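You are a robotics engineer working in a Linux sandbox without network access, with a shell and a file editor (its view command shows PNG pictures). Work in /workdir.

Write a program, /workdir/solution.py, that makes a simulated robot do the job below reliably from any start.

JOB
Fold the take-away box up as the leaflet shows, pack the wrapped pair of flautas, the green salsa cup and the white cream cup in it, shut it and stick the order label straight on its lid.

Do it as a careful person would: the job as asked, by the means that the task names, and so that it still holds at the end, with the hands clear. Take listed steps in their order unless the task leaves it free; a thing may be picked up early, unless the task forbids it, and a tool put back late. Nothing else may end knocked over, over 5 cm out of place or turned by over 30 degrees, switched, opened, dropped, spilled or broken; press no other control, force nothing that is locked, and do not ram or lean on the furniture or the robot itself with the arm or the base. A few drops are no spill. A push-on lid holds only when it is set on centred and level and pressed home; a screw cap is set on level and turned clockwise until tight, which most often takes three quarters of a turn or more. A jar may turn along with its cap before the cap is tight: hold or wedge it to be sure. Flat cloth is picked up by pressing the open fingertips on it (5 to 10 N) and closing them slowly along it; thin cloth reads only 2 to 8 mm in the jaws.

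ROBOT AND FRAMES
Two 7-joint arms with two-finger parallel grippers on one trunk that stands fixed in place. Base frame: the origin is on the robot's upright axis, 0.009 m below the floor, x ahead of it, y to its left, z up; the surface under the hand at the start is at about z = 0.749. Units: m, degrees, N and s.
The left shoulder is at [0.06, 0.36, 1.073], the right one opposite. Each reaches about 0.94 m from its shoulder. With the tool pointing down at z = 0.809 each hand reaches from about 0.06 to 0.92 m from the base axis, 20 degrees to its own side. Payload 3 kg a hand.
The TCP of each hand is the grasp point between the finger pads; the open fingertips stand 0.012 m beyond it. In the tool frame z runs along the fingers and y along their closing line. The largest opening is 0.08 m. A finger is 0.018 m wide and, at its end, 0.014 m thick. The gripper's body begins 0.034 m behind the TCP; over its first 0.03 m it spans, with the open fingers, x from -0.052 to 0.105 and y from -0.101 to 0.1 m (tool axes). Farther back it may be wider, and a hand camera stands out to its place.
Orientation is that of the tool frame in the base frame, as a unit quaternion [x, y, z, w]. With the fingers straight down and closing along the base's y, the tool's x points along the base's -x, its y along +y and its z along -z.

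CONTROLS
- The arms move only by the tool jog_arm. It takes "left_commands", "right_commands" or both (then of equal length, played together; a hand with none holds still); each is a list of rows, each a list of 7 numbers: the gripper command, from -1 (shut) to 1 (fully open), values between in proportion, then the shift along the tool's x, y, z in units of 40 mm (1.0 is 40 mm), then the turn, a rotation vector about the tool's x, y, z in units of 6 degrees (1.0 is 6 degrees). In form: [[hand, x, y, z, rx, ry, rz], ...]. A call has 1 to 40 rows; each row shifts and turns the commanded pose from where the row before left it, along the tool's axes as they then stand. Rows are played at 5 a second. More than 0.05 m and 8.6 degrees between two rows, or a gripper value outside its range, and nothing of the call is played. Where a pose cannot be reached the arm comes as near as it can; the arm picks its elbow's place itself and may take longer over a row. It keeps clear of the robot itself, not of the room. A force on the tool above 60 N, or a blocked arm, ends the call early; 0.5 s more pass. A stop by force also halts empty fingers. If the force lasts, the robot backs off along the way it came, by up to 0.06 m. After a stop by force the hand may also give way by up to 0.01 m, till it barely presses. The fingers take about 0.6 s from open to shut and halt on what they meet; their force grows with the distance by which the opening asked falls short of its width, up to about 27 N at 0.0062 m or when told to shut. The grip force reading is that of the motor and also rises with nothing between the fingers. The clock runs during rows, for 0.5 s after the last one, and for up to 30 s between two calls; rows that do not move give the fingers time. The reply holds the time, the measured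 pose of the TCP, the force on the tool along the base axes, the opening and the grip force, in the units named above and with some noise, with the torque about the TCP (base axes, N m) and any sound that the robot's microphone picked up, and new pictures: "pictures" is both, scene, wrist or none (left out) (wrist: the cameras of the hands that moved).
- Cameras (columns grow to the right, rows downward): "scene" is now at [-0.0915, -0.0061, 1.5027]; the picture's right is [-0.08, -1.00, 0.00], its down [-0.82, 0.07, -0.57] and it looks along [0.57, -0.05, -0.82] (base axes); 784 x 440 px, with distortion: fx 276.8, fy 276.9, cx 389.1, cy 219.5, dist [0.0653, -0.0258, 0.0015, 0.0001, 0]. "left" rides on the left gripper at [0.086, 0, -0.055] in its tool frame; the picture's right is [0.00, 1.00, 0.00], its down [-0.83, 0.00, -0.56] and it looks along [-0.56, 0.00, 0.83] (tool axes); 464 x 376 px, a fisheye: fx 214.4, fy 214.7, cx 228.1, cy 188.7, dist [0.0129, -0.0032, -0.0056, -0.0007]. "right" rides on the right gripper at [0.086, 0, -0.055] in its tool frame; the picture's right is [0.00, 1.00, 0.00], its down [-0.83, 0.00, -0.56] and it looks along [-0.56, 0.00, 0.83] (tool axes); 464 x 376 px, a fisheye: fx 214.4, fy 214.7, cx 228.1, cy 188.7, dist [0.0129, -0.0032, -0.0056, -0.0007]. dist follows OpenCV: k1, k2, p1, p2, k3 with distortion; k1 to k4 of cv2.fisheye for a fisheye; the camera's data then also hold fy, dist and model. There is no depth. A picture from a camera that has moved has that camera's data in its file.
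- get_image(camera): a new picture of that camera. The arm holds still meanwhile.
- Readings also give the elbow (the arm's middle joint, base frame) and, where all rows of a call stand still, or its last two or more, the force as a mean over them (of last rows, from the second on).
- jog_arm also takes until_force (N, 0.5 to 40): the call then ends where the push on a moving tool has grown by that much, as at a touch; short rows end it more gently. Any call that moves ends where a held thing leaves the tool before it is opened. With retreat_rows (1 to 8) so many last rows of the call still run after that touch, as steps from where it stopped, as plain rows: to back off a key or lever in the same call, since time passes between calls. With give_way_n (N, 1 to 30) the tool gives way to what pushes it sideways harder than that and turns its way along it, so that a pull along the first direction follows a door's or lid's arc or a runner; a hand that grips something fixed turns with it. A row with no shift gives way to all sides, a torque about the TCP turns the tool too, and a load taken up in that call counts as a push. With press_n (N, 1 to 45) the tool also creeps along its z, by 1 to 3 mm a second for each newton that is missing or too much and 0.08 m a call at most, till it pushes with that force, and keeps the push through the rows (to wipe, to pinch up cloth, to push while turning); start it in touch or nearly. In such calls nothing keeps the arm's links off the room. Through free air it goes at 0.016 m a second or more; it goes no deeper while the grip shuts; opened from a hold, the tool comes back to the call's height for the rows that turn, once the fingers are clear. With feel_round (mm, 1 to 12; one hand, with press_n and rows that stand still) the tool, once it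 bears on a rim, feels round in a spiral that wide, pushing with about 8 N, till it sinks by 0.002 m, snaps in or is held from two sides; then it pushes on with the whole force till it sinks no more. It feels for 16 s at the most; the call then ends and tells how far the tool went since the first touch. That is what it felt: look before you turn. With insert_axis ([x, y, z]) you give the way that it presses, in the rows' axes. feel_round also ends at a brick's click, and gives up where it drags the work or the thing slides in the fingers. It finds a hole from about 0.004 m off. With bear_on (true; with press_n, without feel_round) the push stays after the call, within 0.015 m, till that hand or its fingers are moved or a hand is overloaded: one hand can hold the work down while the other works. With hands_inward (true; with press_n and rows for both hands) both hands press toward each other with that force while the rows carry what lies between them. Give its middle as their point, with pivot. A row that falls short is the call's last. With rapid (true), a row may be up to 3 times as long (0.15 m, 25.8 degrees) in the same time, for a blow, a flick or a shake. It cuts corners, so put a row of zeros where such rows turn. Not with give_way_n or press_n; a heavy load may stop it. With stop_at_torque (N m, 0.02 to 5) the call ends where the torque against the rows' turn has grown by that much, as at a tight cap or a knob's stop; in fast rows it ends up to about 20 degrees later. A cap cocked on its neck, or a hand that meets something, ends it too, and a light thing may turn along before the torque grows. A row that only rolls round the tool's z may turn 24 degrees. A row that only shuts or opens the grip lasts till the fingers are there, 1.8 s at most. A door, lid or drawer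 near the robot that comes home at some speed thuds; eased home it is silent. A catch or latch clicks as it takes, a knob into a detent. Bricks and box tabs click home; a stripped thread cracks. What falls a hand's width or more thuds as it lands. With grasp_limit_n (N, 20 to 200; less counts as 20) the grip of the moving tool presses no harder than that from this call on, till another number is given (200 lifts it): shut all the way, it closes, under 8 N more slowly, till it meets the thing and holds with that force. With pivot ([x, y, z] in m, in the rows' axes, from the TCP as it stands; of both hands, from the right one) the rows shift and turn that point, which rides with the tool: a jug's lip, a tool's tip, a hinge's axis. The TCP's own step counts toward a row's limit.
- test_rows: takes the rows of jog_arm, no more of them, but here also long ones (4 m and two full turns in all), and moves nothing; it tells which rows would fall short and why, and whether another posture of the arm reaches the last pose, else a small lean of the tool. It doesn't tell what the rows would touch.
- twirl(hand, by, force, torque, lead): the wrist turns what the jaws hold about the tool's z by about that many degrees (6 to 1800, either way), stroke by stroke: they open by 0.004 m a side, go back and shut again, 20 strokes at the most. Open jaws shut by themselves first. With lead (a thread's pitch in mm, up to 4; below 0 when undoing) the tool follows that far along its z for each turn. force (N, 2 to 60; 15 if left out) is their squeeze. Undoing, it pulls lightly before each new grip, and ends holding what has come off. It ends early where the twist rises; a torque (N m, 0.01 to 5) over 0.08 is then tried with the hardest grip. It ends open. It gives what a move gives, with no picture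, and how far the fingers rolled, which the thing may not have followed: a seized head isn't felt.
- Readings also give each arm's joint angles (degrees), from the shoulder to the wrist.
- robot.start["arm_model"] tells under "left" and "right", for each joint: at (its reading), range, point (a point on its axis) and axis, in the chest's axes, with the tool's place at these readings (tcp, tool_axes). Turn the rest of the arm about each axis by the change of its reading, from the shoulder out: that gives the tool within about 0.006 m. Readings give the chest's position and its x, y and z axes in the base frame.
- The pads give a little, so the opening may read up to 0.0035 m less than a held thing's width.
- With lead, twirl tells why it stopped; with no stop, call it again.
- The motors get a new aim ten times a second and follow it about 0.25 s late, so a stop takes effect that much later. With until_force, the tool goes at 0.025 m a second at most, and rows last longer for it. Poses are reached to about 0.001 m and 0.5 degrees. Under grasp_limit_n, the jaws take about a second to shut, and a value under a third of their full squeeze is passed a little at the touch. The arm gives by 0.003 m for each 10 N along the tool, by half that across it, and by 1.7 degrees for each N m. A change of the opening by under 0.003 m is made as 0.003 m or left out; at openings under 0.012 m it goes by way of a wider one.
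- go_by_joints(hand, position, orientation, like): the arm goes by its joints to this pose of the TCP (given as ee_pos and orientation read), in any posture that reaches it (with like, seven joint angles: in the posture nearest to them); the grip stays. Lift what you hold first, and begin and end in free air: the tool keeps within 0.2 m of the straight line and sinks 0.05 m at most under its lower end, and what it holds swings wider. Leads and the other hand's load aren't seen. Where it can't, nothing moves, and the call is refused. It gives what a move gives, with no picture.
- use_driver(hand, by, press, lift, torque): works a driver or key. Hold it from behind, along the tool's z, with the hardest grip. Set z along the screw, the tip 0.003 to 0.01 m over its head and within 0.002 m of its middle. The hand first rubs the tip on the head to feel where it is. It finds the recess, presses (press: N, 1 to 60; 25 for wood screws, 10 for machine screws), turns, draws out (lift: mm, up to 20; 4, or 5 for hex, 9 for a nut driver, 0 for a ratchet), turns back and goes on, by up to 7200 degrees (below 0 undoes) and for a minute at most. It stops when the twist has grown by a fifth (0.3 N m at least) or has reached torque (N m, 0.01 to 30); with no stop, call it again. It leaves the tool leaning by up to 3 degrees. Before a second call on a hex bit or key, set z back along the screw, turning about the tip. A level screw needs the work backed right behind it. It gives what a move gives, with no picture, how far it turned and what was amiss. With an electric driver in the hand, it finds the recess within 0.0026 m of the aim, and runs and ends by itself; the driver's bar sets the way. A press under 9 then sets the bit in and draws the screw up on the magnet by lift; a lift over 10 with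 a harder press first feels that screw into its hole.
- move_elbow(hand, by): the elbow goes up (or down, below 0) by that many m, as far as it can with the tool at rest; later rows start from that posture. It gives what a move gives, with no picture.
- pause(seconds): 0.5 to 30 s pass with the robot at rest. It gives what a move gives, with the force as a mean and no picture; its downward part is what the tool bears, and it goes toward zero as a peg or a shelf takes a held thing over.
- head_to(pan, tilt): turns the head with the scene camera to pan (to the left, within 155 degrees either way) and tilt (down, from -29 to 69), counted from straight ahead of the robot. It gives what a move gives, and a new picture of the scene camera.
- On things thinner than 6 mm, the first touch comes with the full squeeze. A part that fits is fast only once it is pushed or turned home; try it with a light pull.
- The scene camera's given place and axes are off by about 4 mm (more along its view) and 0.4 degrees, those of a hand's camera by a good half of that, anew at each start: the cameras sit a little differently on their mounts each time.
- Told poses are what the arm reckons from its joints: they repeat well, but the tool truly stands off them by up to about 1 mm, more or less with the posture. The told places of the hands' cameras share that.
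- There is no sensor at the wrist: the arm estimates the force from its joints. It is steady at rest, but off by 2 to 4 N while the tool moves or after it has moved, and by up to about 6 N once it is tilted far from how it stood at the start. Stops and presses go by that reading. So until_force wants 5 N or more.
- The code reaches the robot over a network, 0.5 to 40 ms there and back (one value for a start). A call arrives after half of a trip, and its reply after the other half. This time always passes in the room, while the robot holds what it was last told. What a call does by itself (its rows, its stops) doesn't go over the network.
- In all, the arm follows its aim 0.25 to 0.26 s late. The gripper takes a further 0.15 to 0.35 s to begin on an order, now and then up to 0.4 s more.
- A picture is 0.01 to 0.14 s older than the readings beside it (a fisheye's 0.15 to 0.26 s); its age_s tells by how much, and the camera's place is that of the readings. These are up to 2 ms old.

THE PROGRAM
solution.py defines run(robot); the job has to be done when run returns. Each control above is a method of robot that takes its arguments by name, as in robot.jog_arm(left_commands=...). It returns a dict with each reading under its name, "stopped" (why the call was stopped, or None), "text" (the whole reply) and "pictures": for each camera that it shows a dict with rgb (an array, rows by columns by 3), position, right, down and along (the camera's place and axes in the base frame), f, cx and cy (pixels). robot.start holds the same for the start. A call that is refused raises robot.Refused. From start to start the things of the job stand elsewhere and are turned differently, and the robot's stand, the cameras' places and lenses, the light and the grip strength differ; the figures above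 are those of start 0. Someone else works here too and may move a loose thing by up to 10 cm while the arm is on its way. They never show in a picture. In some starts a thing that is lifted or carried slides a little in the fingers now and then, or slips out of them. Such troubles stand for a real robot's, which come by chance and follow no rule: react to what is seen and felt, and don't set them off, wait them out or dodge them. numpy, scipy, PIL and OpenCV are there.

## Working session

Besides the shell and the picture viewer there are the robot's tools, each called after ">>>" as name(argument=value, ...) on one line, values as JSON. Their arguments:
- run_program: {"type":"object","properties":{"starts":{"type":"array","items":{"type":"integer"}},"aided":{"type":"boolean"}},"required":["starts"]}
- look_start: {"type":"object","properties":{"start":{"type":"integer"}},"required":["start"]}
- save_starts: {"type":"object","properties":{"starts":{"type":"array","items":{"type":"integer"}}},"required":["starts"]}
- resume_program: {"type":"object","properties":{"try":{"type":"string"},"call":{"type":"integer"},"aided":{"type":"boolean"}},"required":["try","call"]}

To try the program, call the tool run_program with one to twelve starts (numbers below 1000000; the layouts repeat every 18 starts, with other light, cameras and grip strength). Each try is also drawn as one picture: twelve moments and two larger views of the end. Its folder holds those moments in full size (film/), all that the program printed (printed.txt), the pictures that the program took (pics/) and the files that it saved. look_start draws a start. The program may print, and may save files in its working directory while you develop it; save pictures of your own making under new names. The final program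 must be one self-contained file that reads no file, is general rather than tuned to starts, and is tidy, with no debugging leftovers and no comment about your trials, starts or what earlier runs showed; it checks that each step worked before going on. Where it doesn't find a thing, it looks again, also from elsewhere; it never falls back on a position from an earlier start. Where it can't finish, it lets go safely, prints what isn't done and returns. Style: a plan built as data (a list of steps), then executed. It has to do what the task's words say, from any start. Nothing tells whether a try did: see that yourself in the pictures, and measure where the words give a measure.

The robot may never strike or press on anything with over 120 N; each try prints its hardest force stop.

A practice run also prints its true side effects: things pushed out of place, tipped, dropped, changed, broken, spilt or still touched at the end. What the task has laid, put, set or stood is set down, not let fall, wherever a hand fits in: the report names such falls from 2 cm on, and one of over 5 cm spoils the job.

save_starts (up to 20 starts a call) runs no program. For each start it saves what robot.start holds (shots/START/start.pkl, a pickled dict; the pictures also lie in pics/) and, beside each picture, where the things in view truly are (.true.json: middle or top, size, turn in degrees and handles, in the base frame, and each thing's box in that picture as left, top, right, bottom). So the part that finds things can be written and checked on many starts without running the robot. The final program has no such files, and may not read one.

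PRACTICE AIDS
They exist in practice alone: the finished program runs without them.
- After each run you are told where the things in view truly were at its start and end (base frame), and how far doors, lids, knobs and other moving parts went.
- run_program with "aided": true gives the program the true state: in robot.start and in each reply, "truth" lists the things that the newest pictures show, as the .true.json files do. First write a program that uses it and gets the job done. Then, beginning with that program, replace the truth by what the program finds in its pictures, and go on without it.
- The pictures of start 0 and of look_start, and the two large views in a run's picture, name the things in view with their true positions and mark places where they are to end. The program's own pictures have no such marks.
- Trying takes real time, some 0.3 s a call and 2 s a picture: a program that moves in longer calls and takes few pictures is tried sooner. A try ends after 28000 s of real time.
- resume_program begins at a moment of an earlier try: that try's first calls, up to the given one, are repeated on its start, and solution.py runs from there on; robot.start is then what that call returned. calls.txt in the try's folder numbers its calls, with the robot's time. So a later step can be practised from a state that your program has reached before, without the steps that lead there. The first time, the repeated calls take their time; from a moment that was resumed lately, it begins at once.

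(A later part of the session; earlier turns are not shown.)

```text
truly, parts that move: take-away box right lid wing turns from 90 (shut) to 0 (open) degrees: 0 at the start, 0 to 143.4 on the way, 71.9 at the end; take-away box right back ear turns from 90 (shut) to 0 (open) degrees: 0 at the start, 0 to 132 on the way, 89.6 at the end; take-away box left inner wall turns from 90 (shut) to 0 (open) degrees: 0 at the start, -4.7 to 109.1 on the way, 89.2 at the end; take-away box lid turns from 90 (shut) to 0 (open) degrees: -0 at the start, -99.5 to 23.5 on the way, 7.5 at the end; take-away box tuck flap turns from 90 (shut) to 0 (open) degrees: -0 at the start, -0 to 129 on the way, 73.8 at the end; take-away box left wall top turns from 90 (shut) to 0 (open) degrees: 0 at the start, 0 to 99.1 on the way, 90 at the end; take-away box back wall turns from 90 (shut) to 0 (open) degrees: -0 at the start, -0 to 134.9 on the way, 91.1 at the end; take-away box right wall top turns from 90 (shut) to 0 (open) degrees: 0 at the start, 0 to 99.5 on the way, 93.5 at the end
Trying to shut the lid: stopped in row 15 (left hand): the force on the tool passed its limit at 77 N (the readings are from after the stop); the commanded pose is now the measured one
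Trying to shut the lid: stopped in row 9 (left hand): the force on the tool passed its limit at 69 N (the readings are from after the stop); the commanded pose is now the measured one
Trying to shut the lid: stopped in row 10 (left hand): the force on the tool passed its limit at 75 N (the readings are from after the stop); the commanded pose is now the measured one
Not done: shut the lid, check the lid, take the label, lay the label, press the label, check the lid

start 92: the program ran to its end; ended at 728 s after 499 calls; force stops 0; side effects: none; picture: runs/144_start92/film.png
truly, at the start (base frame, m): take-away box middle [0.484, -0.249, 0.751], turned -120.0 degrees; wrapped pair of flautas middle [0.453, 0.158, 0.77], turned 64.0 degrees; take-away box inside top [0.487, -0.251, 0.753], turned -120.0 degrees; green salsa cup middle [0.526, 0.074, 0.769], turned 64.0 degrees; white cream cup middle [0.563, 0.151, 0.769], turned 64.0 degrees; order label middle [0.526, -0.589, 0.825], turned -68.0 degrees; take-away box right outer wall middle [0.418, -0.361, 0.751], turned to 0.0 degrees (shut 90.0, open 0.0); take-away box right wall top middle [0.4, -0.391, 0.751], turned to 0.0 degrees (shut 90.0, open 0.0); take-away box right back ear middle [0.501, -0.401, 0.751], turned to 0.0 degrees (shut 90.0, open 0.0); take-away box right inner wall middle [0.383, -0.42, 0.751], turned to 0.0 degrees (shut 90.0, open 0.0); take-away box left inner wall middle [0.585, -0.077, 0.751], turned to 0.0 degrees (shut 90.0, open 0.0); take-away box right front ear middle [0.343, -0.308, 0.751], turned to -0.0 degrees (shut 90.0, open 0.0); take-away box left wall top middle [0.568, -0.107, 0.751], turned to 0.0 degrees (shut 90.0, open 0.0); take-away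 box back wall middle [0.564, -0.296, 0.751], turned to -0.0 degrees (shut 90.0, open 0.0); take-away box right lid wing middle [0.588, -0.438, 0.751], turned to 0.0 degrees (shut 90.0, open 0.0); pink prep board middle [0.506, 0.132, 0.754], turned 64.0 degrees
truly, at the end (base frame, m): order label middle [0.452, -0.165, 0.814], turned -92.0 degrees; take-away box right wall top middle [0.451, -0.226, 0.815], turned to 87.8 degrees (shut 90.0, open 0.0); take-away box lid middle [0.452, -0.131, 0.812], turned to 91.5 degrees (shut 90.0, open 0.0); take-away box left wall top middle [0.453, -0.035, 0.815], turned to 87.8 degrees (shut 90.0, open 0.0); take-away box right outer wall middle [0.451, -0.229, 0.783], turned to 89.6 degrees (shut 90.0, open 0.0); take-away box back wall middle [0.513, -0.131, 0.783], turned to 90.7 degrees (shut 90.0, open 0.0); take-away box right lid wing middle [0.451, -0.218, 0.789], turned to 89.1 degrees (shut 90.0, open 0.0); take-away box right inner wall middle [0.451, -0.222, 0.784], turned to 91.5 degrees (shut 90.0, open 0.0); take-away box left lid wing middle [0.453, -0.043, 0.789], turned to 89.1 degrees (shut 90.0, open 0.0); take-away box left inner wall middle [0.453, -0.039, 0.784], turned to 91.6 degrees (shut 90.0, open 0.0); take-away box left outer wall middle [0.453, -0.032, 0.783], turned to 89.6 degrees (shut 90.0, open 0.0); take-away box tuck flap middle [0.393, -0.13, 0.782], turned to 88.1 degrees (shut 90.0, open 0.0); take-away box front wall middle [0.39, -0.13, 0.783], turned to 89.4 degrees (shut 90.0, open 0.0); pink prep board middle [0.507, 0.133, 0.754], turned 64.0 degrees; label feeder middle [0.55, -0.579, 0.787], turned -67.0 degrees; box leaflet middle [0.913, -0.268, 0.883], turned -96.0 degrees
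truly, parts that move: take-away box right outer wall turns from 90 (shut) to 0 (open) degrees: 0 at the start, 0 to 90.7 on the way, 89.6 at the end; take-away box right wall top turns from 90 (shut) to 0 (open) degrees: 0 at the start, 0 to 99.2 on the way, 87.8 at the end; take-away box right back ear turns from 90 (shut) to 0 (open) degrees: 0 at the start, 0 to 133.4 on the way, 89.5 at the end; take-away box right inner wall turns from 90 (shut) to 0 (open) degrees: 0 at the start, 0 to 112.6 on the way, 91.5 at the end; take-away box left inner wall turns from 90 (shut) to 0 (open) degrees: 0 at the start, 0 to 115.6 on the way, 91.6 at the end; take-away box right front ear turns from 90 (shut) to 0 (open) degrees: -0 at the start, -0 to 140.8 on the way, 89.5 at the end; take-away box left wall top turns from 90 (shut) to 0 (open) degrees: 0 at the start, 0 to 99.5 on the way, 87.8 at the end; take-away box back wall turns from 90 (shut) to 0 (open) degrees: -0 at the start, -0 to 135.7 on the way, 90.7 at the end
The box is folded, packed, shut and labelled.
```

```bash
cd /workdir && ls runs | tail -30
```

```text
133_start70
133_start71
133_start72
133_start73
133_start74
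133_start75
133_start76
133_start77
134_start74
135_start74
136_start74
137_start74
138_start74
139_start74
140_start74
141_start74
142_start74
143_start74
144_start78
144_start79
144_start80
144_start81
144_start82
144_start83
144_start84
144_start85
144_start86
144_start87
144_start88
144_start92
```

```bash
cd /workdir && wc -l src/*.py && cat src/g_job.py
```

```text
   14 src/a_head.py
  238 src/b_motion.py
   52 src/c_box.py
  226 src/d_sight.py
  181 src/e_find.py
  146 src/f_aims.py
  779 src/g_job.py
   74 src/h_plan.py
 1710 total


# ---------------------------------------------------------------- the work

Load = namedtuple('Load', 'grip spot')


def both(*aims):
    return {side: list(aims) for side in NAME}


def need(condition, trouble):
    if not condition:
        raise Trouble(trouble)


class Job:
    """The steps of the job. Each raises Trouble where it did not work."""

    def __init__(self, robot):
        self.robot = robot
        self.arms = Arms(robot)
        self.eyes = Eyes(robot, self.arms)
        self.gauge_views, self.edge, self.work_x = [], None, None
        self.holder = None  # the side whose hand holds the box
        self.bearing = None  # the aim with which the right hand holds the box down
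        self.load = None  # the food in the left hand
        self.cup_width = None
        self.slips = 0  # how many times the food at hand slid out of the fingers
        self.label_slip = 0, 0  # how far the held label lies ahead and is turned

    def move(self, paths, frame=None, **options):
        return self.arms.move({side: [aim.on(side) for aim in aims] for side, aims in paths.items()},
                              frame or self.eyes.box, **options)

    def hand(self, side, frame=None):
        return lambda *aims, **options: self.move({side: aims}, frame, **options)

    def stand_by(self, side, *aims):
        """Takes a free hand through open air to where it waits or looks."""
        self.hand(side)(*aims)
        self.arms.untwist(side)

    def here(self, side):
        """The hand's aim in the box frame, written for the right hand."""
        aim, box = self.arms.aim[side], self.eyes.box
        return Aim(box.from_base(aim.at((0, 0, 0))), rz(-box.yaw) @ aim.attitude, aim.opening).on(side)

    def see_box(self, sides, *loose):
        """Measures the box with the cameras of these free hands; where that fails, again from higher up."""
        cameras = [NAME[side] for side in sides]
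        try:
            return self.eyes.find_box(self.eyes.look(*cameras), *loose)
        except Trouble:
            aims = {side: self.arms.aim[side] for side in sides}
            self.arms.move({side: [aim.but((0, 0, 80))] for side, aim in aims.items()}, speed=120)
            views = self.eyes.look(*cameras, 'scene')
            return self.eyes.find_box(views, *loose)

    def box_moved(self, sides, *loose):
        """Checks that the box still stands where it was, and follows it if not."""
        known = self.eyes.box
        if self.see_box(sides, *loose) > 6:
            return True
        self.eyes.box = known
        return False

    def search(self, side, places, height, find, what):
        """Looks down on one place after the other, till find gives something for the views and the place."""
        for place in places:
            self.arms.move({side: [looking_at(side, place, self.eyes.box.origin[2] + height)]})
            self.arms.untwist(side)
            found = find(self.eyes.look(NAME[side]), place)
            if found is not None:
                return found
        raise Trouble(f'the {what} is not to be seen')

    def holds(self, side, least, most, what):
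        """Checks a grip by its width, and limits its force till the hand opens again."""
        need(least < self.arms.width(side) < most, f'the {NAME[side]} hand does not hold {what}')
        if self.arms.squeeze(side) > HOLDING_FORCE + 3:
            self.hand(side)(self.here(side), grasp_limit_n=HOLDING_FORCE)

    def pinch(self, side, aim, what):
        """Grips a single card. The jaws first set it straight, since a plain shut halts on slanted card."""
        for openings in ((3.2,), (12, 4.2), (12, 3.2)):
            for opening in openings:
                self.hand(side)(aim.but(opening=opening), wait=4)
            self.hand(side)(aim.but(opening=0), wait=1)
            if self.arms.width(side) < 3.6:
                break
        self.holds(side, 1.5, 5, what)

    def roomy_place(self, x, left_reach, right_reach, y=-20.0):
        """The box's frame at that x, as near y as the board and the label feeder allow."""
        board, feeder = rim(self.eyes.board), rim(self.eyes.label.to_base(FEEDER))
        most = np.min(board[:, 1] - np.interp(board[:, 0] - x, *left_reach))
        least = np.max(feeder[:, 1] + np.interp(feeder[:, 0] - x, *right_reach))
        spare = np.clip((most - least) / 2, 0, 15)
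        return Frame(x, min(max(y, least + spare), most - spare), self.eyes.box.origin[2], 0)

    def carry(self, side, left_reach, right_reach):
        """Takes the held box to where the next work has room. It is lifted a little, or its contents would wander."""
        hand, grip = self.hand(side), self.here(side)
        hand(grip.but((0, 0, 2.5)))
        self.eyes.box = self.roomy_place(self.work_x, left_reach, right_reach)
        hand(grip.but((0, 0, 2.5)), speed=60)
        hand(grip)
        self.holds(side, 7, 12, 'the side wall')

    def back_off(self):
        """The hands that don't hold the box draw back along their fingers and rise."""
        clear = (self.eyes.box.origin[2] if self.eyes.box else 0) + 150
        for side in NAME:
            aim = self.arms.aim[side]
            if side != self.holder and aim.place[2] < clear:
                out = aim.but(back=50)
                self.arms.move({side: [out, out.but((0, 0, max(clear - out.place[2], 0)))]}, speed=80)

    def give_up(self):
        """Sets down what is carried, opens the hands and takes them clear."""
        if self.load:
            self.back_off()
            hand, grip = self.hand(LEFT, self.load.spot), self.load.grip
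            self.hand(LEFT)(self.here(LEFT).but((0, 0, 40)), speed=100)
            hand(upright(0, 0, 180, grip), upright(0, 0, 40, grip), speed=100)
            hand(upright(0, 0, 2, grip), speed=15, until_force=6)
        self.holder = self.load = None
        self.arms.move({side: [aim.but(opening=min(self.arms.width(side) + 20, 80))] for side, aim in self.arms.aim.items()},
                       wait=4)
        self.back_off()

    # ---- the flat blank

    def survey(self):
        """Finds the blank, the board, the label and the table's edge, and gauges the hand cameras on the blank."""
        eyes = self.eyes
        views = eyes.views_in(self.robot.start)
        for pan in (20, -20):
            if eyes.find_blank(views):
                break
            reply = self.robot.head_to(pan=pan, tilt=55)
            views += eyes.views_in(reply)
        need(eyes.box or eyes.find_blank(views), 'the flat box is not to be seen')
        scene = [view for view in views if view.camera == 'scene']
        middle = Frame(*eyes.box.to_base((60, 0, 0)), 0)
        over = {LEFT: middle.to_base((-30, 380, BOARD)), RIGHT: middle.to_base((-30, -380, FEEDER_HEIGHT))}
        board, label = eyes.find_board(scene, over[LEFT], 300), eyes.find_label(scene, over[RIGHT], 260)
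        over = {LEFT: over[LEFT] if board is None else board.mean(0), RIGHT: label.origin if label else over[RIGHT]}
        self.arms.move({side: [looking_at(side, over[side], middle.origin[2] + 220)] for side in NAME})
        close = eyes.look('left', 'right')
        self.gauge_views = [view for view in views if view.camera != 'scene'] + close
        for aim in (upright(-40, -190, 260, 80, 90), upright(20, -150, 170, 80, 170)):
            self.move(both(aim), middle)
            self.gauge_views += eyes.look('left', 'right')
        eyes.gauge(self.gauge_views, 15)

        table = eyes.box.origin[2]
        self.edge = find_table_edge(scene + self.gauge_views[4:], table) or find_table_edge(self.gauge_views, table)
        need(self.edge, "the table's edge is not to be seen")
        over[LEFT][2], over[RIGHT][2] = table + BOARD, table + FEEDER_HEIGHT
        eyes.board, eyes.label = eyes.find_board(close[:1], over[LEFT]), eyes.find_label(close[1:], over[RIGHT])
        if eyes.board is None:
            eyes.board = self.search(LEFT, round_about(over[LEFT]), 240, eyes.find_board, 'board')
        eyes.label = eyes.label or self.search(RIGHT, round_about(over[RIGHT]), 200, eyes.find_label, 'label')
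        eyes.food = dict.fromkeys((FLAUTAS, SALSA, CREAM), Frame(*eyes.board.mean(0), 0))

    def slide_to_edge(self):
        """The hands, set into notches of the blank, slide it till its front wall overhangs the table."""
        def corners(*poses):
            return {side: [(in_corner(-side, *pose) if turned_right else in_gap(*pose)).but((0, 0, lift[side]))
                           for pose in poses] for side in NAME}

        eyes, lift = self.eyes, dict.fromkeys(NAME, 0.0)
        turned_right = eyes.box.yaw < -12
        self.move(corners((130, 10)))
        self.see_box(NAME)
        for _ in range(4):
            self.move(corners((25, 10)))
            if self.see_box(NAME) < 5:
                break
            self.gauge_views = []
        self.move(corners((7, 10)), speed=60)
        need(self.move(corners((-10, 10)), speed=10, until_force=6), 'the table was not felt')
        self.move({side: [self.here(side).but((0, 0, -1.5))] for side in NAME}, wait=1)
        touch = {side: self.arms.measured(side).at((-9, 0, 0))[2] for side in NAME}
        eyes.box.origin[2] = table = np.mean(list(touch.values()))
        if self.gauge_views:
            eyes.gauge(self.gauge_views, 0.2)
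        self.gauge_views, eyes.box.origin[2] = [], table
        lift = {side: touch[side] - table for side in NAME}
        self.move(corners((0.5, 10), (0.5, 1)), speed=30)

        goal = eyes.box
        for _ in range(3):
            goal = self.roomy_place(goal.origin[0] + 102 - self.edge.from_base(goal.origin)[0], FLAP_SWEEP, FLAP_SWEEP)
        goal.yaw, self.work_x = self.edge.yaw, np.clip(450, goal.origin[0] + 5, goal.origin[0] + 95)
        way = np.linspace([*eyes.box.origin, eyes.box.yaw], [*goal.origin, goal.yaw], 11)[1:]
        self.arms.move({side: [Frame(*pose).aim(aims[0].on(side)) for pose in way]
                        for side, aims in corners((0.5, 1)).items()}, speed=50)
        eyes.box = goal
        self.move(corners((1, 6), (130, 6)), speed=100)
        self.see_box(NAME)
        miss = *goal.from_base(eyes.box.origin)[:2], eyes.box.yaw - goal.yaw
        need(np.all(np.abs(miss) < (8, 16, 4)), 'the flat box did not follow to the table edge')

    def take_front_wall(self):
        left, right = self.hand(LEFT), self.hand(RIGHT)
        clear = under_front_edge(0, 10, radius=192)
        self.move({RIGHT: [ON_BACK_WALL.but((0, -60, 100)), ON_BACK_WALL.but((0, 0, 10))],
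                   LEFT: [upright(-60, -130, 110, 80, 90), clear.but((0, 0, 30))]})
        right(ON_BACK_WALL.but((0, 0, -7)), speed=30)
        left(clear, under_front_edge(0, 10), speed=40)
        left(*[under_front_edge(*pose) for pose in ((2, 16), (5, 25), (10, 35), (20, 38, 4), (30, 38, 7.5), (42, 36, 10))],
             speed=100)
        left(round_front_wall(54, 54, 80), speed=80)
        self.pinch(LEFT, round_front_wall(54, 54), 'the front wall')
        self.holder = LEFT
        right(ON_BACK_WALL.but((0, 0, 10)), ON_BACK_WALL.but((60, -200, 160)))

    def bend_back_wall(self):
        """Tips the floor over the back crease, while the right hand keeps the blank's far end from sliding away."""
        def held(tilt, slope, up=0, share=1.0):
            return round_front_wall(tilt, slope).but((-share * nearer, 0, up))

        def pin(z, v=-62):
            return Aim((275 - nearer, v, z), rx(35) @ rz(-90), 0, (-9, 0, 0))

        left, right = self.hand(LEFT), self.hand(RIGHT)
        ahead, across = self.eyes.box.to_base((275, 37, 0))[:2] - SHOULDER[LEFT]
        nearer = np.clip(ahead - np.sqrt(max(730 ** 2 - across ** 2, 0)), 0, 125)  # keeps the wrist within reach
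        self.stand_by(RIGHT, pin(130, -260))
        left(held(58, 68, 18, 0), held(67, 84, 18), held(72, 98, 5), speed=130)
        right(pin(70), pin(12), speed=180)
        right(pin(-1), speed=25)
        left(held(85, 100, 3), held(100, 108, 3), held(114, 116, 2), speed=80)
        right(pin(60), pin(130, -260), speed=180)
        left(held(124, 118, 1), held(136, 120), speed=80, wait=10)
        self.arms.move({RIGHT: [looking_at(RIGHT, self.eyes.box.to_base((60, -360, 0)), self.eyes.box.origin[2] + 200)]})
        left(held(115, 100, 2), held(95, 81, 3), held(75, 62, 2), held(60, 54, 1), speed=130)
        left(*[held(*pose) for pose in ((48, 54, 1), (46, 54, 6, 0), (40, 58, 0, 0), (30, 65, 1, 0),
                                        (20, 72, 2, 0), (10, 80, 3, 0), (0, 90, 4, 0))], speed=100)
        self.eyes.box = self.roomy_place(self.work_x, FLAT_FLAP, WALL_WORK)
        self.move({LEFT: [held(0, 90, 4, 0)], RIGHT: [ASIDE]}, speed=120)
        self.holds(LEFT, 1.5, 5, 'the front wall')
        self.eyes.creases.update(front=90, back=60)
        self.see_box([RIGHT], 'back')
        need(self.eyes.creases['back'] > 45, 'the back wall does not stay up')

    def hold_front_wall(self):
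        """The right hand keeps the wall up while the left one grips anew, leaning out of the way."""
        left, right, grip = self.hand(LEFT), self.hand(RIGHT), HOLDS[RIGHT][0]
        helping = round_front_wall(0, 90, 30, v=-80, out=30)
        right(helping.but(back=70))
        right(helping, speed=80)
        self.pinch(RIGHT, helping, 'the front wall')
        left(self.here(LEFT).but(opening=14), wait=2)
        left(grip.but(opening=14))
        self.pinch(LEFT, grip.but((0, 0, 1)), 'the front wall')
        right(helping, wait=3)
        self.move({RIGHT: [helping.but(back=70), ASIDE], LEFT: [grip.but((0, 0, -1))]})
        self.arms.untwist(RIGHT)
        self.see_box([RIGHT], 'back')

    # ---- the sides

    def fold_ears(self, side):
        hand = self.hand(side)
        hand(at_ear(-88, -145, 140, 35), at_ear(-88, -135, 90, 35))
        hand(at_ear(-88, -135, 38, 35), speed=80)
        hand(at_ear(-55, -127, 38, 40), at_ear(-32, -106, 38, 40), at_ear(-28, -80, 38, 45, 0, -10), speed=100)
        hand(at_ear(-28, -135, 38, 45), at_ear(-10, -170, 45, 30, 80), at_ear(108, -165, 45, 35, 80, 0, 40), speed=150)
        hand(at_ear(108, -136, 36, 35, 80, 0, 40), speed=100)
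        hand(at_ear(55, -128, 38, 40, 80, 5, 40), at_ear(36, -108, 38, 48, 80, 10, 40), speed=100)
        hand(at_ear(25, -106, 38, 52, 50, 0, 25), wait=2)
        hand(at_ear(25, -68, 33, 57, 50, 0, 25), speed=60, wait=12)
        hand(at_ear(25, -135, 38, 45, 50, 0, 25), speed=60)
        self.stand_by(side, at_ear(-10, -180, 70, 40, 80), ASIDE)
        ears = [f'{NAME[side]} front ear', f'{NAME[side]} back ear']
        self.eyes.creases.update(dict.fromkeys(ears, 75))
        self.see_box([side], 'back', *ears)
        need(all(self.eyes.creases[ear] > 45 for ear in ears), 'an ear does not stay in')

    def raise_side(self, side):
        """The other hand tilts the box, so that this one gets round the flat side flap and bends it up."""
< truncated lines 295-505 >
..._box(NAME, 'lid')
            if self.eyes.creases['lid'] > 87:
                return
            hand(upright(-30, -70, 130, 0, 90))
            hand(upright(-30, -70, 63, 0, 90), speed=25, wait=3, until_force=25)
            hand(upright(-30, -70, 130, 0, 90), speed=40)
        need(self.eyes.creases['lid'] > 80, 'the lid does not stay shut')

    # ---- the food

    def see_food(self, name, views, place, reach=190):
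        """Finds a piece of food near a place, on the board or beside it."""
        eyes, table = self.eyes, self.eyes.box.origin[2]
        frame = eyes.find_food(views, name, (*place[:2], table + BOARD), reach)
        if frame and eyes.depth_on_board(frame.origin) < -15:
            frame = eyes.find_food(views, name, (*frame.origin[:2], table), 20)
        eyes.food[name] = frame or eyes.food[name]
        return frame

    def see_packed(self, name, u, v):
        """Looks for a piece of food near that place in the box. Gives its place there."""
        eyes = self.eyes
        for aim in (upright(-10, 0, 115, 80, 90), upright(0, 0, 130, 80))[::1 if name == FLAUTAS else -1]:
            self.hand(LEFT)(aim, speed=150)
            frame = eyes.find_food(eyes.look('left'), name, eyes.box.to_base((u, v, CARD)), 50 if name == FLAUTAS else 28)
            if frame:
                return eyes.box.from_base(frame.origin)
        raise Trouble(f'no {name} to be seen in the box')

    def note_packed(self, name, u, v):
        self.see_packed(name, u, v)
        del self.eyes.food[name]
        self.slips = 0

    def grip_yaw(self, name):
        food = self.eyes.food
        if name == FLAUTAS:
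            return wrap(food[name].yaw + 60, 180) - 60
        others = np.array([frame.origin for other, frame in food.items() if other != name] + [self.eyes.box.origin])

        def room(yaw):
            fingers = Frame(*food[name].origin, yaw).to_base([(0, -50, 0), (0, 50, 0)])
            return min(np.linalg.norm(fingers[:, None] - others, axis=2).min(), 65) - abs(yaw + 30) / 20

        return max(range(-120, 61, 10), key=room)

    def hover_over(self, name, opening):
        """Comes down over a piece of food, following it if it is moved. Gives the views of it where it lies."""
        def all_food(views, place):
            return {other: self.see_food(other, views, place) for other in eyes.food}[name]

        eyes, heights, views = self.eyes, [110, 40], []
        places = [eyes.food[name].origin, eyes.box.to_base((0, 200, 0)), *round_about(eyes.board.mean(0))]
        self.search(LEFT, places, 190, all_food, name)
        for _ in range(8):
            old = eyes.food[name]
            self.hand(LEFT, Frame(*old.origin, self.grip_yaw(name)))(upright(0, 0, heights[0], opening), speed=140)
            views += eyes.look('left')
            new = self.see_food(name, views[-1:], old.origin, 130)
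            need(new, f'the {name} is no longer to be seen')
            moved = np.linalg.norm(new.origin - old.origin) + abs(wrap(new.yaw - old.yaw, 180)) / 2
            views = views if moved < 5 else views[-1:]
            heights = heights[1:] if moved < (20 if heights[0] > 50 else 5) else heights
            if not heights:
                return views
        raise Trouble(f'the {name} does not lie still')

    def grip_frame(self, name):
        """A frame under a piece of food, turned as the hovering hand is."""
        return Frame(*self.eyes.food[name].origin, lean_and_yaw(self.arms.aim[LEFT].attitude, LEFT)[1])

    def reach_round(self, spot, width):
        """Lowers the open fingers on both sides of a piece of food."""
        hand = self.hand(LEFT, spot)
        hand(upright(0, 0, 36, width + 17), speed=100, wait=1)
        need(not hand(upright(0, 0, 8, width + 17), speed=25, until_force=8), 'a finger landed on something')
        return hand

    def draw_flautas_clear(self):
        """Draws the flautas away from cups that leave a finger no room at their middle. Tells whether it did."""
        def room(along):
            return np.hypot(np.maximum(np.abs(cups[:, 0] - along) - 9, 0), np.abs(cups[:, 1]) - 48).min()

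        middle = self.grip_frame(FLAUTAS)
        cups = middle.from_base([self.eyes.food[name].origin for name in (SALSA, CREAM)])
        nearest = min(cups, key=np.linalg.norm)[1]
        way = nearest - 90 * np.sign(nearest)
        if room(0) > 35 or self.eyes.depth_on_board(middle.to_base((0, way, 0))) < 20:
            return False
        along = max(range(-50, 51, 2), key=lambda along: min(room(along), 38) - abs(along) / 50)
        hand = self.reach_round(Frame(*middle.to_base((along, 0, 0)), middle.yaw), FLAUTAS_WIDTH)
        hand(upright(0, 0, 8, FLAUTAS_WIDTH + 5), wait=2)
        hand(upright(0, -way, 8, FLAUTAS_WIDTH + 5), speed=25)
        hand(upright(0, -way, 8, FLAUTAS_WIDTH + 17), wait=2)
        hand(upright(0, -way, 80, FLAUTAS_WIDTH + 17), speed=80)
        return True

    def close_softly(self, hand, aim):
        """Closes the left hand to about the aim's opening, without a hard squeeze. Gives the opening that was asked.

        The jaws go by whole millimetres from where they stand, and shut hard on a thing if their step ends short of
        the opening asked. So the widest order that still makes them take a step is found first, in free air.
        """
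        start, extra = self.arms.width(LEFT), 0.2
        for more in (0.32, 0.16, 0.08, 0.04, 0.02):
            hand(aim.but(opening=start - 6 + extra + more))
            extra += more * (self.arms.width(LEFT) < start - 5.5)
            hand(aim.but(opening=start))
        opening = start - round(start - aim.opening) + extra - 0.03
        hand(aim.but(opening=opening), wait=4)
        return opening

    def pick_flautas(self):
        """The soft flautas are gripped no tighter than it takes to feel them."""
        self.hover_over(FLAUTAS, 70)
        if self.draw_flautas_clear():
            self.hover_over(FLAUTAS, 70)
        spot = self.grip_frame(FLAUTAS)
        hand = self.reach_round(spot, FLAUTAS_WIDTH)
        for tighter in range(7):
            grip = self.close_softly(hand, upright(0, 0, 8, FLAUTAS_WIDTH - 2.3 - min(self.slips, 2) / 2 - tighter))
            if self.arms.squeeze(LEFT) > 1.2:
                break
            hand(upright(0, 0, 8, FLAUTAS_WIDTH + 17), wait=2)
        else:
            raise Trouble('the flautas were not felt')
        self.load = Load(grip, spot)
        hand(upright(0, 0, 20, grip), speed=30)
        hand(upright(0, 0, 100, grip), speed=100)

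    def pick_cup(self, name):
        """The thin cup is not squeezed: the fingers close round its narrow foot, and it hangs by its rim."""
        self.cup_width = width = self.eyes.measure_cup(self.hover_over(name, 80), self.eyes.food[name])
        spot = self.grip_frame(name)
        hand = self.reach_round(spot, width)
        hand(upright(0, 0, -10, width + 17), speed=10, until_force=6)
        spot.origin[2] = self.arms.measured(LEFT).place[2]
        grip = self.close_softly(hand, upright(0, 0, 1, width - 2.9 - min(self.slips, 2)))
        self.load = Load(grip, spot)
        hand(upright(0, 0, 9, grip), speed=20)
        hand(upright(0, 0, 105, grip), speed=100)
        if self.eyes.find_food(self.eyes.look('left'), name, spot.origin, 15):
            hand(upright(0, 0, 36, grip), speed=100)
            hand(upright(0, 0, 36, 80), wait=3)
            self.load, self.slips = None, self.slips + 1
            raise Trouble(f'the {name} did not come along')

    def pack_flautas(self):
        """Lays the flautas midway between the side walls, since the lid's wings have to pass their ends."""
        def held(u, v, z):
            return Aim((u, v, z), rz(90) @ rx(-8), grip)

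        if not self.load:
            self.pick_flautas()
        eyes, hand, grip = self.eyes, self.hand(LEFT), self.load.grip
        hand(held(-30, -170, 115), held(-20, 0, 110), speed=150)
        need(not self.box_moved([RIGHT]), 'the box has been moved')
        slip = eyes.find_held_flautas(eyes.look('left'), Frame(*eyes.box.to_base((-20, 0, 115)), eyes.box.yaw))
        if slip is None:
            self.load, self.slips = None, self.slips + 1
            raise Trouble('the flautas are not in the fingers')
        hand(held(0, slip, 72), held(0, slip, 38), speed=60)
        hand(held(0, slip, 26), speed=20)
        self.load = None
        hand(held(0, slip, 26).but(opening=FLAUTAS_WIDTH + 8), wait=4)
        hand(held(-4, slip, 80).but(opening=FLAUTAS_WIDTH + 8), speed=80)
        self.note_packed(FLAUTAS, 0, 0)

    def push_flautas(self):
        """A finger pushes the flautas to the back wall, while the right hand holds the box down."""
        left, right = self.hand(LEFT), self.hand(RIGHT)
        self.stand_by(RIGHT, ASIDE)
        self.see_box([RIGHT])
        v = -np.clip(self.see_packed(FLAUTAS, 0, 0)[1], -20, 30)
        right(on_side_wall(130).but((0, -70, 0)), on_side_wall(80))
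        right(on_side_wall(56), speed=15, until_force=8)
        right(self.here(RIGHT).but((0, 0, -2)), wait=1)
        left(upright(-90, v, 90, 80, 90), speed=120)
        left(upright(-90, v, 30, 80, 90), speed=70)
        left(upright(-90, v, 20, 80, 90), upright(-46, v, 20, 80, 90), speed=30)
        left(upright(-56, v, 20, 80, 90), upright(-56, v, 100, 80, 90), speed=80)
        self.stand_by(RIGHT, on_side_wall(90), on_side_wall(130).but((0, -70, 0)), ASIDE)
        self.see_box([RIGHT])
        need(self.see_packed(FLAUTAS, 20, 0)[0] > 24, 'the flautas leave no room for the cups')
        left(upright(-30, -200, 150, 80, 90))

    def pack_cup(self, name, side):
        """Sets a cup down on that side of the box. The hand leans a little, so that its palm clears the wall."""
        def leaning(z, lean, opening):
            return Aim((-24, -34 * side, z), rx(-lean * side), opening)

        if not self.load:
            self.pick_cup(name)
        hand, width, grip = self.hand(LEFT), self.cup_width, self.load.grip
        hand(upright(-30, -200, 108, grip), upright(-24, -30 * side, 100, grip), speed=150)
        need(not self.box_moved([RIGHT]), 'the box has been moved')
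        hand(upright(-24, -30 * side, 40, grip), speed=60)
        hand(leaning(12.5, 9, grip), speed=20, until_force=8)
        z = self.here(LEFT).place[2]
        need(z < 20, f'something is in the way of the {name}')
        self.load = None
        hand(leaning(z, 9, width + 7), wait=4)
        hand(leaning(z - 2.3, 10, width + 7), speed=20)  # the lower finger dips clear of the rim
        hand(leaning(z - 2.3, 10, width + 14), wait=2)
        hand(leaning(z, 10, width + 14).but(back=28), speed=50)
        hand(self.here(LEFT).but((0, 0, 60)), speed=100)
        self.note_packed(name, -24, 32 * side)
        hand(upright(-30, -200, 150, 80))

    def push_salsa(self):
        """The fingers push the salsa cup on to the right, to make room for the other cup."""
        hand, end = self.hand(LEFT), 61 - self.cup_width
        start = -self.see_packed(SALSA, -24, -40)[1] - 57
        hand(upright(-24, start, 100, 13), upright(-24, start, 40, 13), speed=80, wait=1)
        need(not hand(upright(-24, start, 22, 13), speed=25, until_force=8), 'there is no room beside the salsa cup')
        hand(upright(-24, end, 22, 13), speed=35)
        hand(upright(-24, end - 12, 22, 13), upright(-24, end - 12, 100, 13), speed=60)
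        need(self.see_packed(SALSA, -24, -50)[1] < -44, 'the salsa cup leaves no room for the other one')
        hand(upright(-30, -200, 150, 80))

    # ---- the label

    def take_label(self):
        """Peels the label off its feeder, holds it over the lid and sees how it hangs in the fingers."""
        eyes, shown = self.eyes, round_label((-35, -60, 120))
        eyes.label = self.search(RIGHT, round_about(eyes.label.origin), FEEDER_HEIGHT + 110, eyes.find_label, 'label')
        hand, corner = self.hand(RIGHT, eyes.label), round_label((-48, -26, 0), 32, opening=40)
        hand(Aim((-80, -50, 35), rx(30), 40), corner.but((-5, -30, 0)), speed=150)
        hand(corner, speed=50)
        hand(corner.but(opening=0), wait=6)
        hand(corner.but((52, 0, 112), opening=0), speed=40)
        self.box_moved([LEFT])
        self.move({RIGHT: [round_label((0, -240, 190), 15), shown.but((0, 0, 65))], LEFT: [OVER_LID]}, speed=120)
        self.hand(RIGHT)(shown, speed=50)
        self.hand(LEFT)(upright(75, 30, 150, 80, 170), speed=120)
        grip = Frame(*eyes.box.to_base(shown.place), eyes.box.yaw)
        hang = eyes.find_held_label(eyes.look('left'), grip)
        need(hang, 'the label is not in the fingers')
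        self.label_slip = grip.from_base(hang.origin)[0], hang.yaw - grip.yaw

    def lay_label(self):
        """The label's drooping far end is set on the lid and pinned there, then the right fingers slide off it."""
        def held(u, roll, opening=0):
            return round_label((u - ahead, -59.5 - abs(turn), 110), 0, roll, opening).turned(rz(turn), (-41, -60, 0))

        def pin(z):
            return upright(47, 36, z, 36, 170)

        left, right = self.hand(LEFT), self.hand(RIGHT)
        ahead, askew = self.label_slip
        turn = -askew - 1.4  # the sagging label turns to the left as it lies down
        right(held(-41, 0), held(-41, 6), held(-41, 12), held(-41, 18), held(-38, 18), speed=30)
        left(pin(100), speed=80)
        left(pin(72), speed=40)
        left(pin(63), speed=15, wait=3)
        right(held(-38, 18, 24), wait=4)
        right(held(-82, 18, 24), speed=20)
        right(held(-95, 10, 24).but((0, -60, 55)), ASIDE, speed=150)
        left(pin(72), speed=10)
        self.see_laid_label()

    def see_laid_label(self):
        eyes = self.eyes
        for aim in (upright(0, 20, 150, 80, 180), upright(0, 20, 150, 80, 90), upright(0, 20, 150, 80)):
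            self.hand(LEFT)(aim, speed=120)
            self.see_box(NAME, 'lid')
            eyes.label = eyes.fit_label(eyes.look('left'), Frame(*eyes.box.to_base((0, -36, LID_TOP)), eyes.box.yaw))
            if eyes.label:
                return
        raise Trouble('the label is not on the lid')

    def press_label(self):
        """Dabs the label down along its middle, then along its edges."""
        eyes, hand = self.eyes, self.hand(LEFT)
        u0, v0, _ = eyes.box.from_base(eyes.label.origin)
        for opening, places in ((0, (47, 28, 9, -9, -28, -47)), (36, (-47, -28, -9, 9, 28, 47, -35))):
            hand(upright(u0 + places[0], -v0, 90, opening), speed=150)
            for u in places:
                hand(upright(u0 + u, -v0, 76, opening), speed=80)
                hand(upright(u0 + u, -v0, 61 + u / 40, opening), speed=20, wait=1)
                hand(upright(u0 + u, -v0, 76, opening), speed=20)
        hand(upright(0, -40, 150, 80), speed=120)
        self.see_laid_label()
        need(abs(eyes.label.yaw - eyes.box.yaw) < 6, 'the label is not straight')
```

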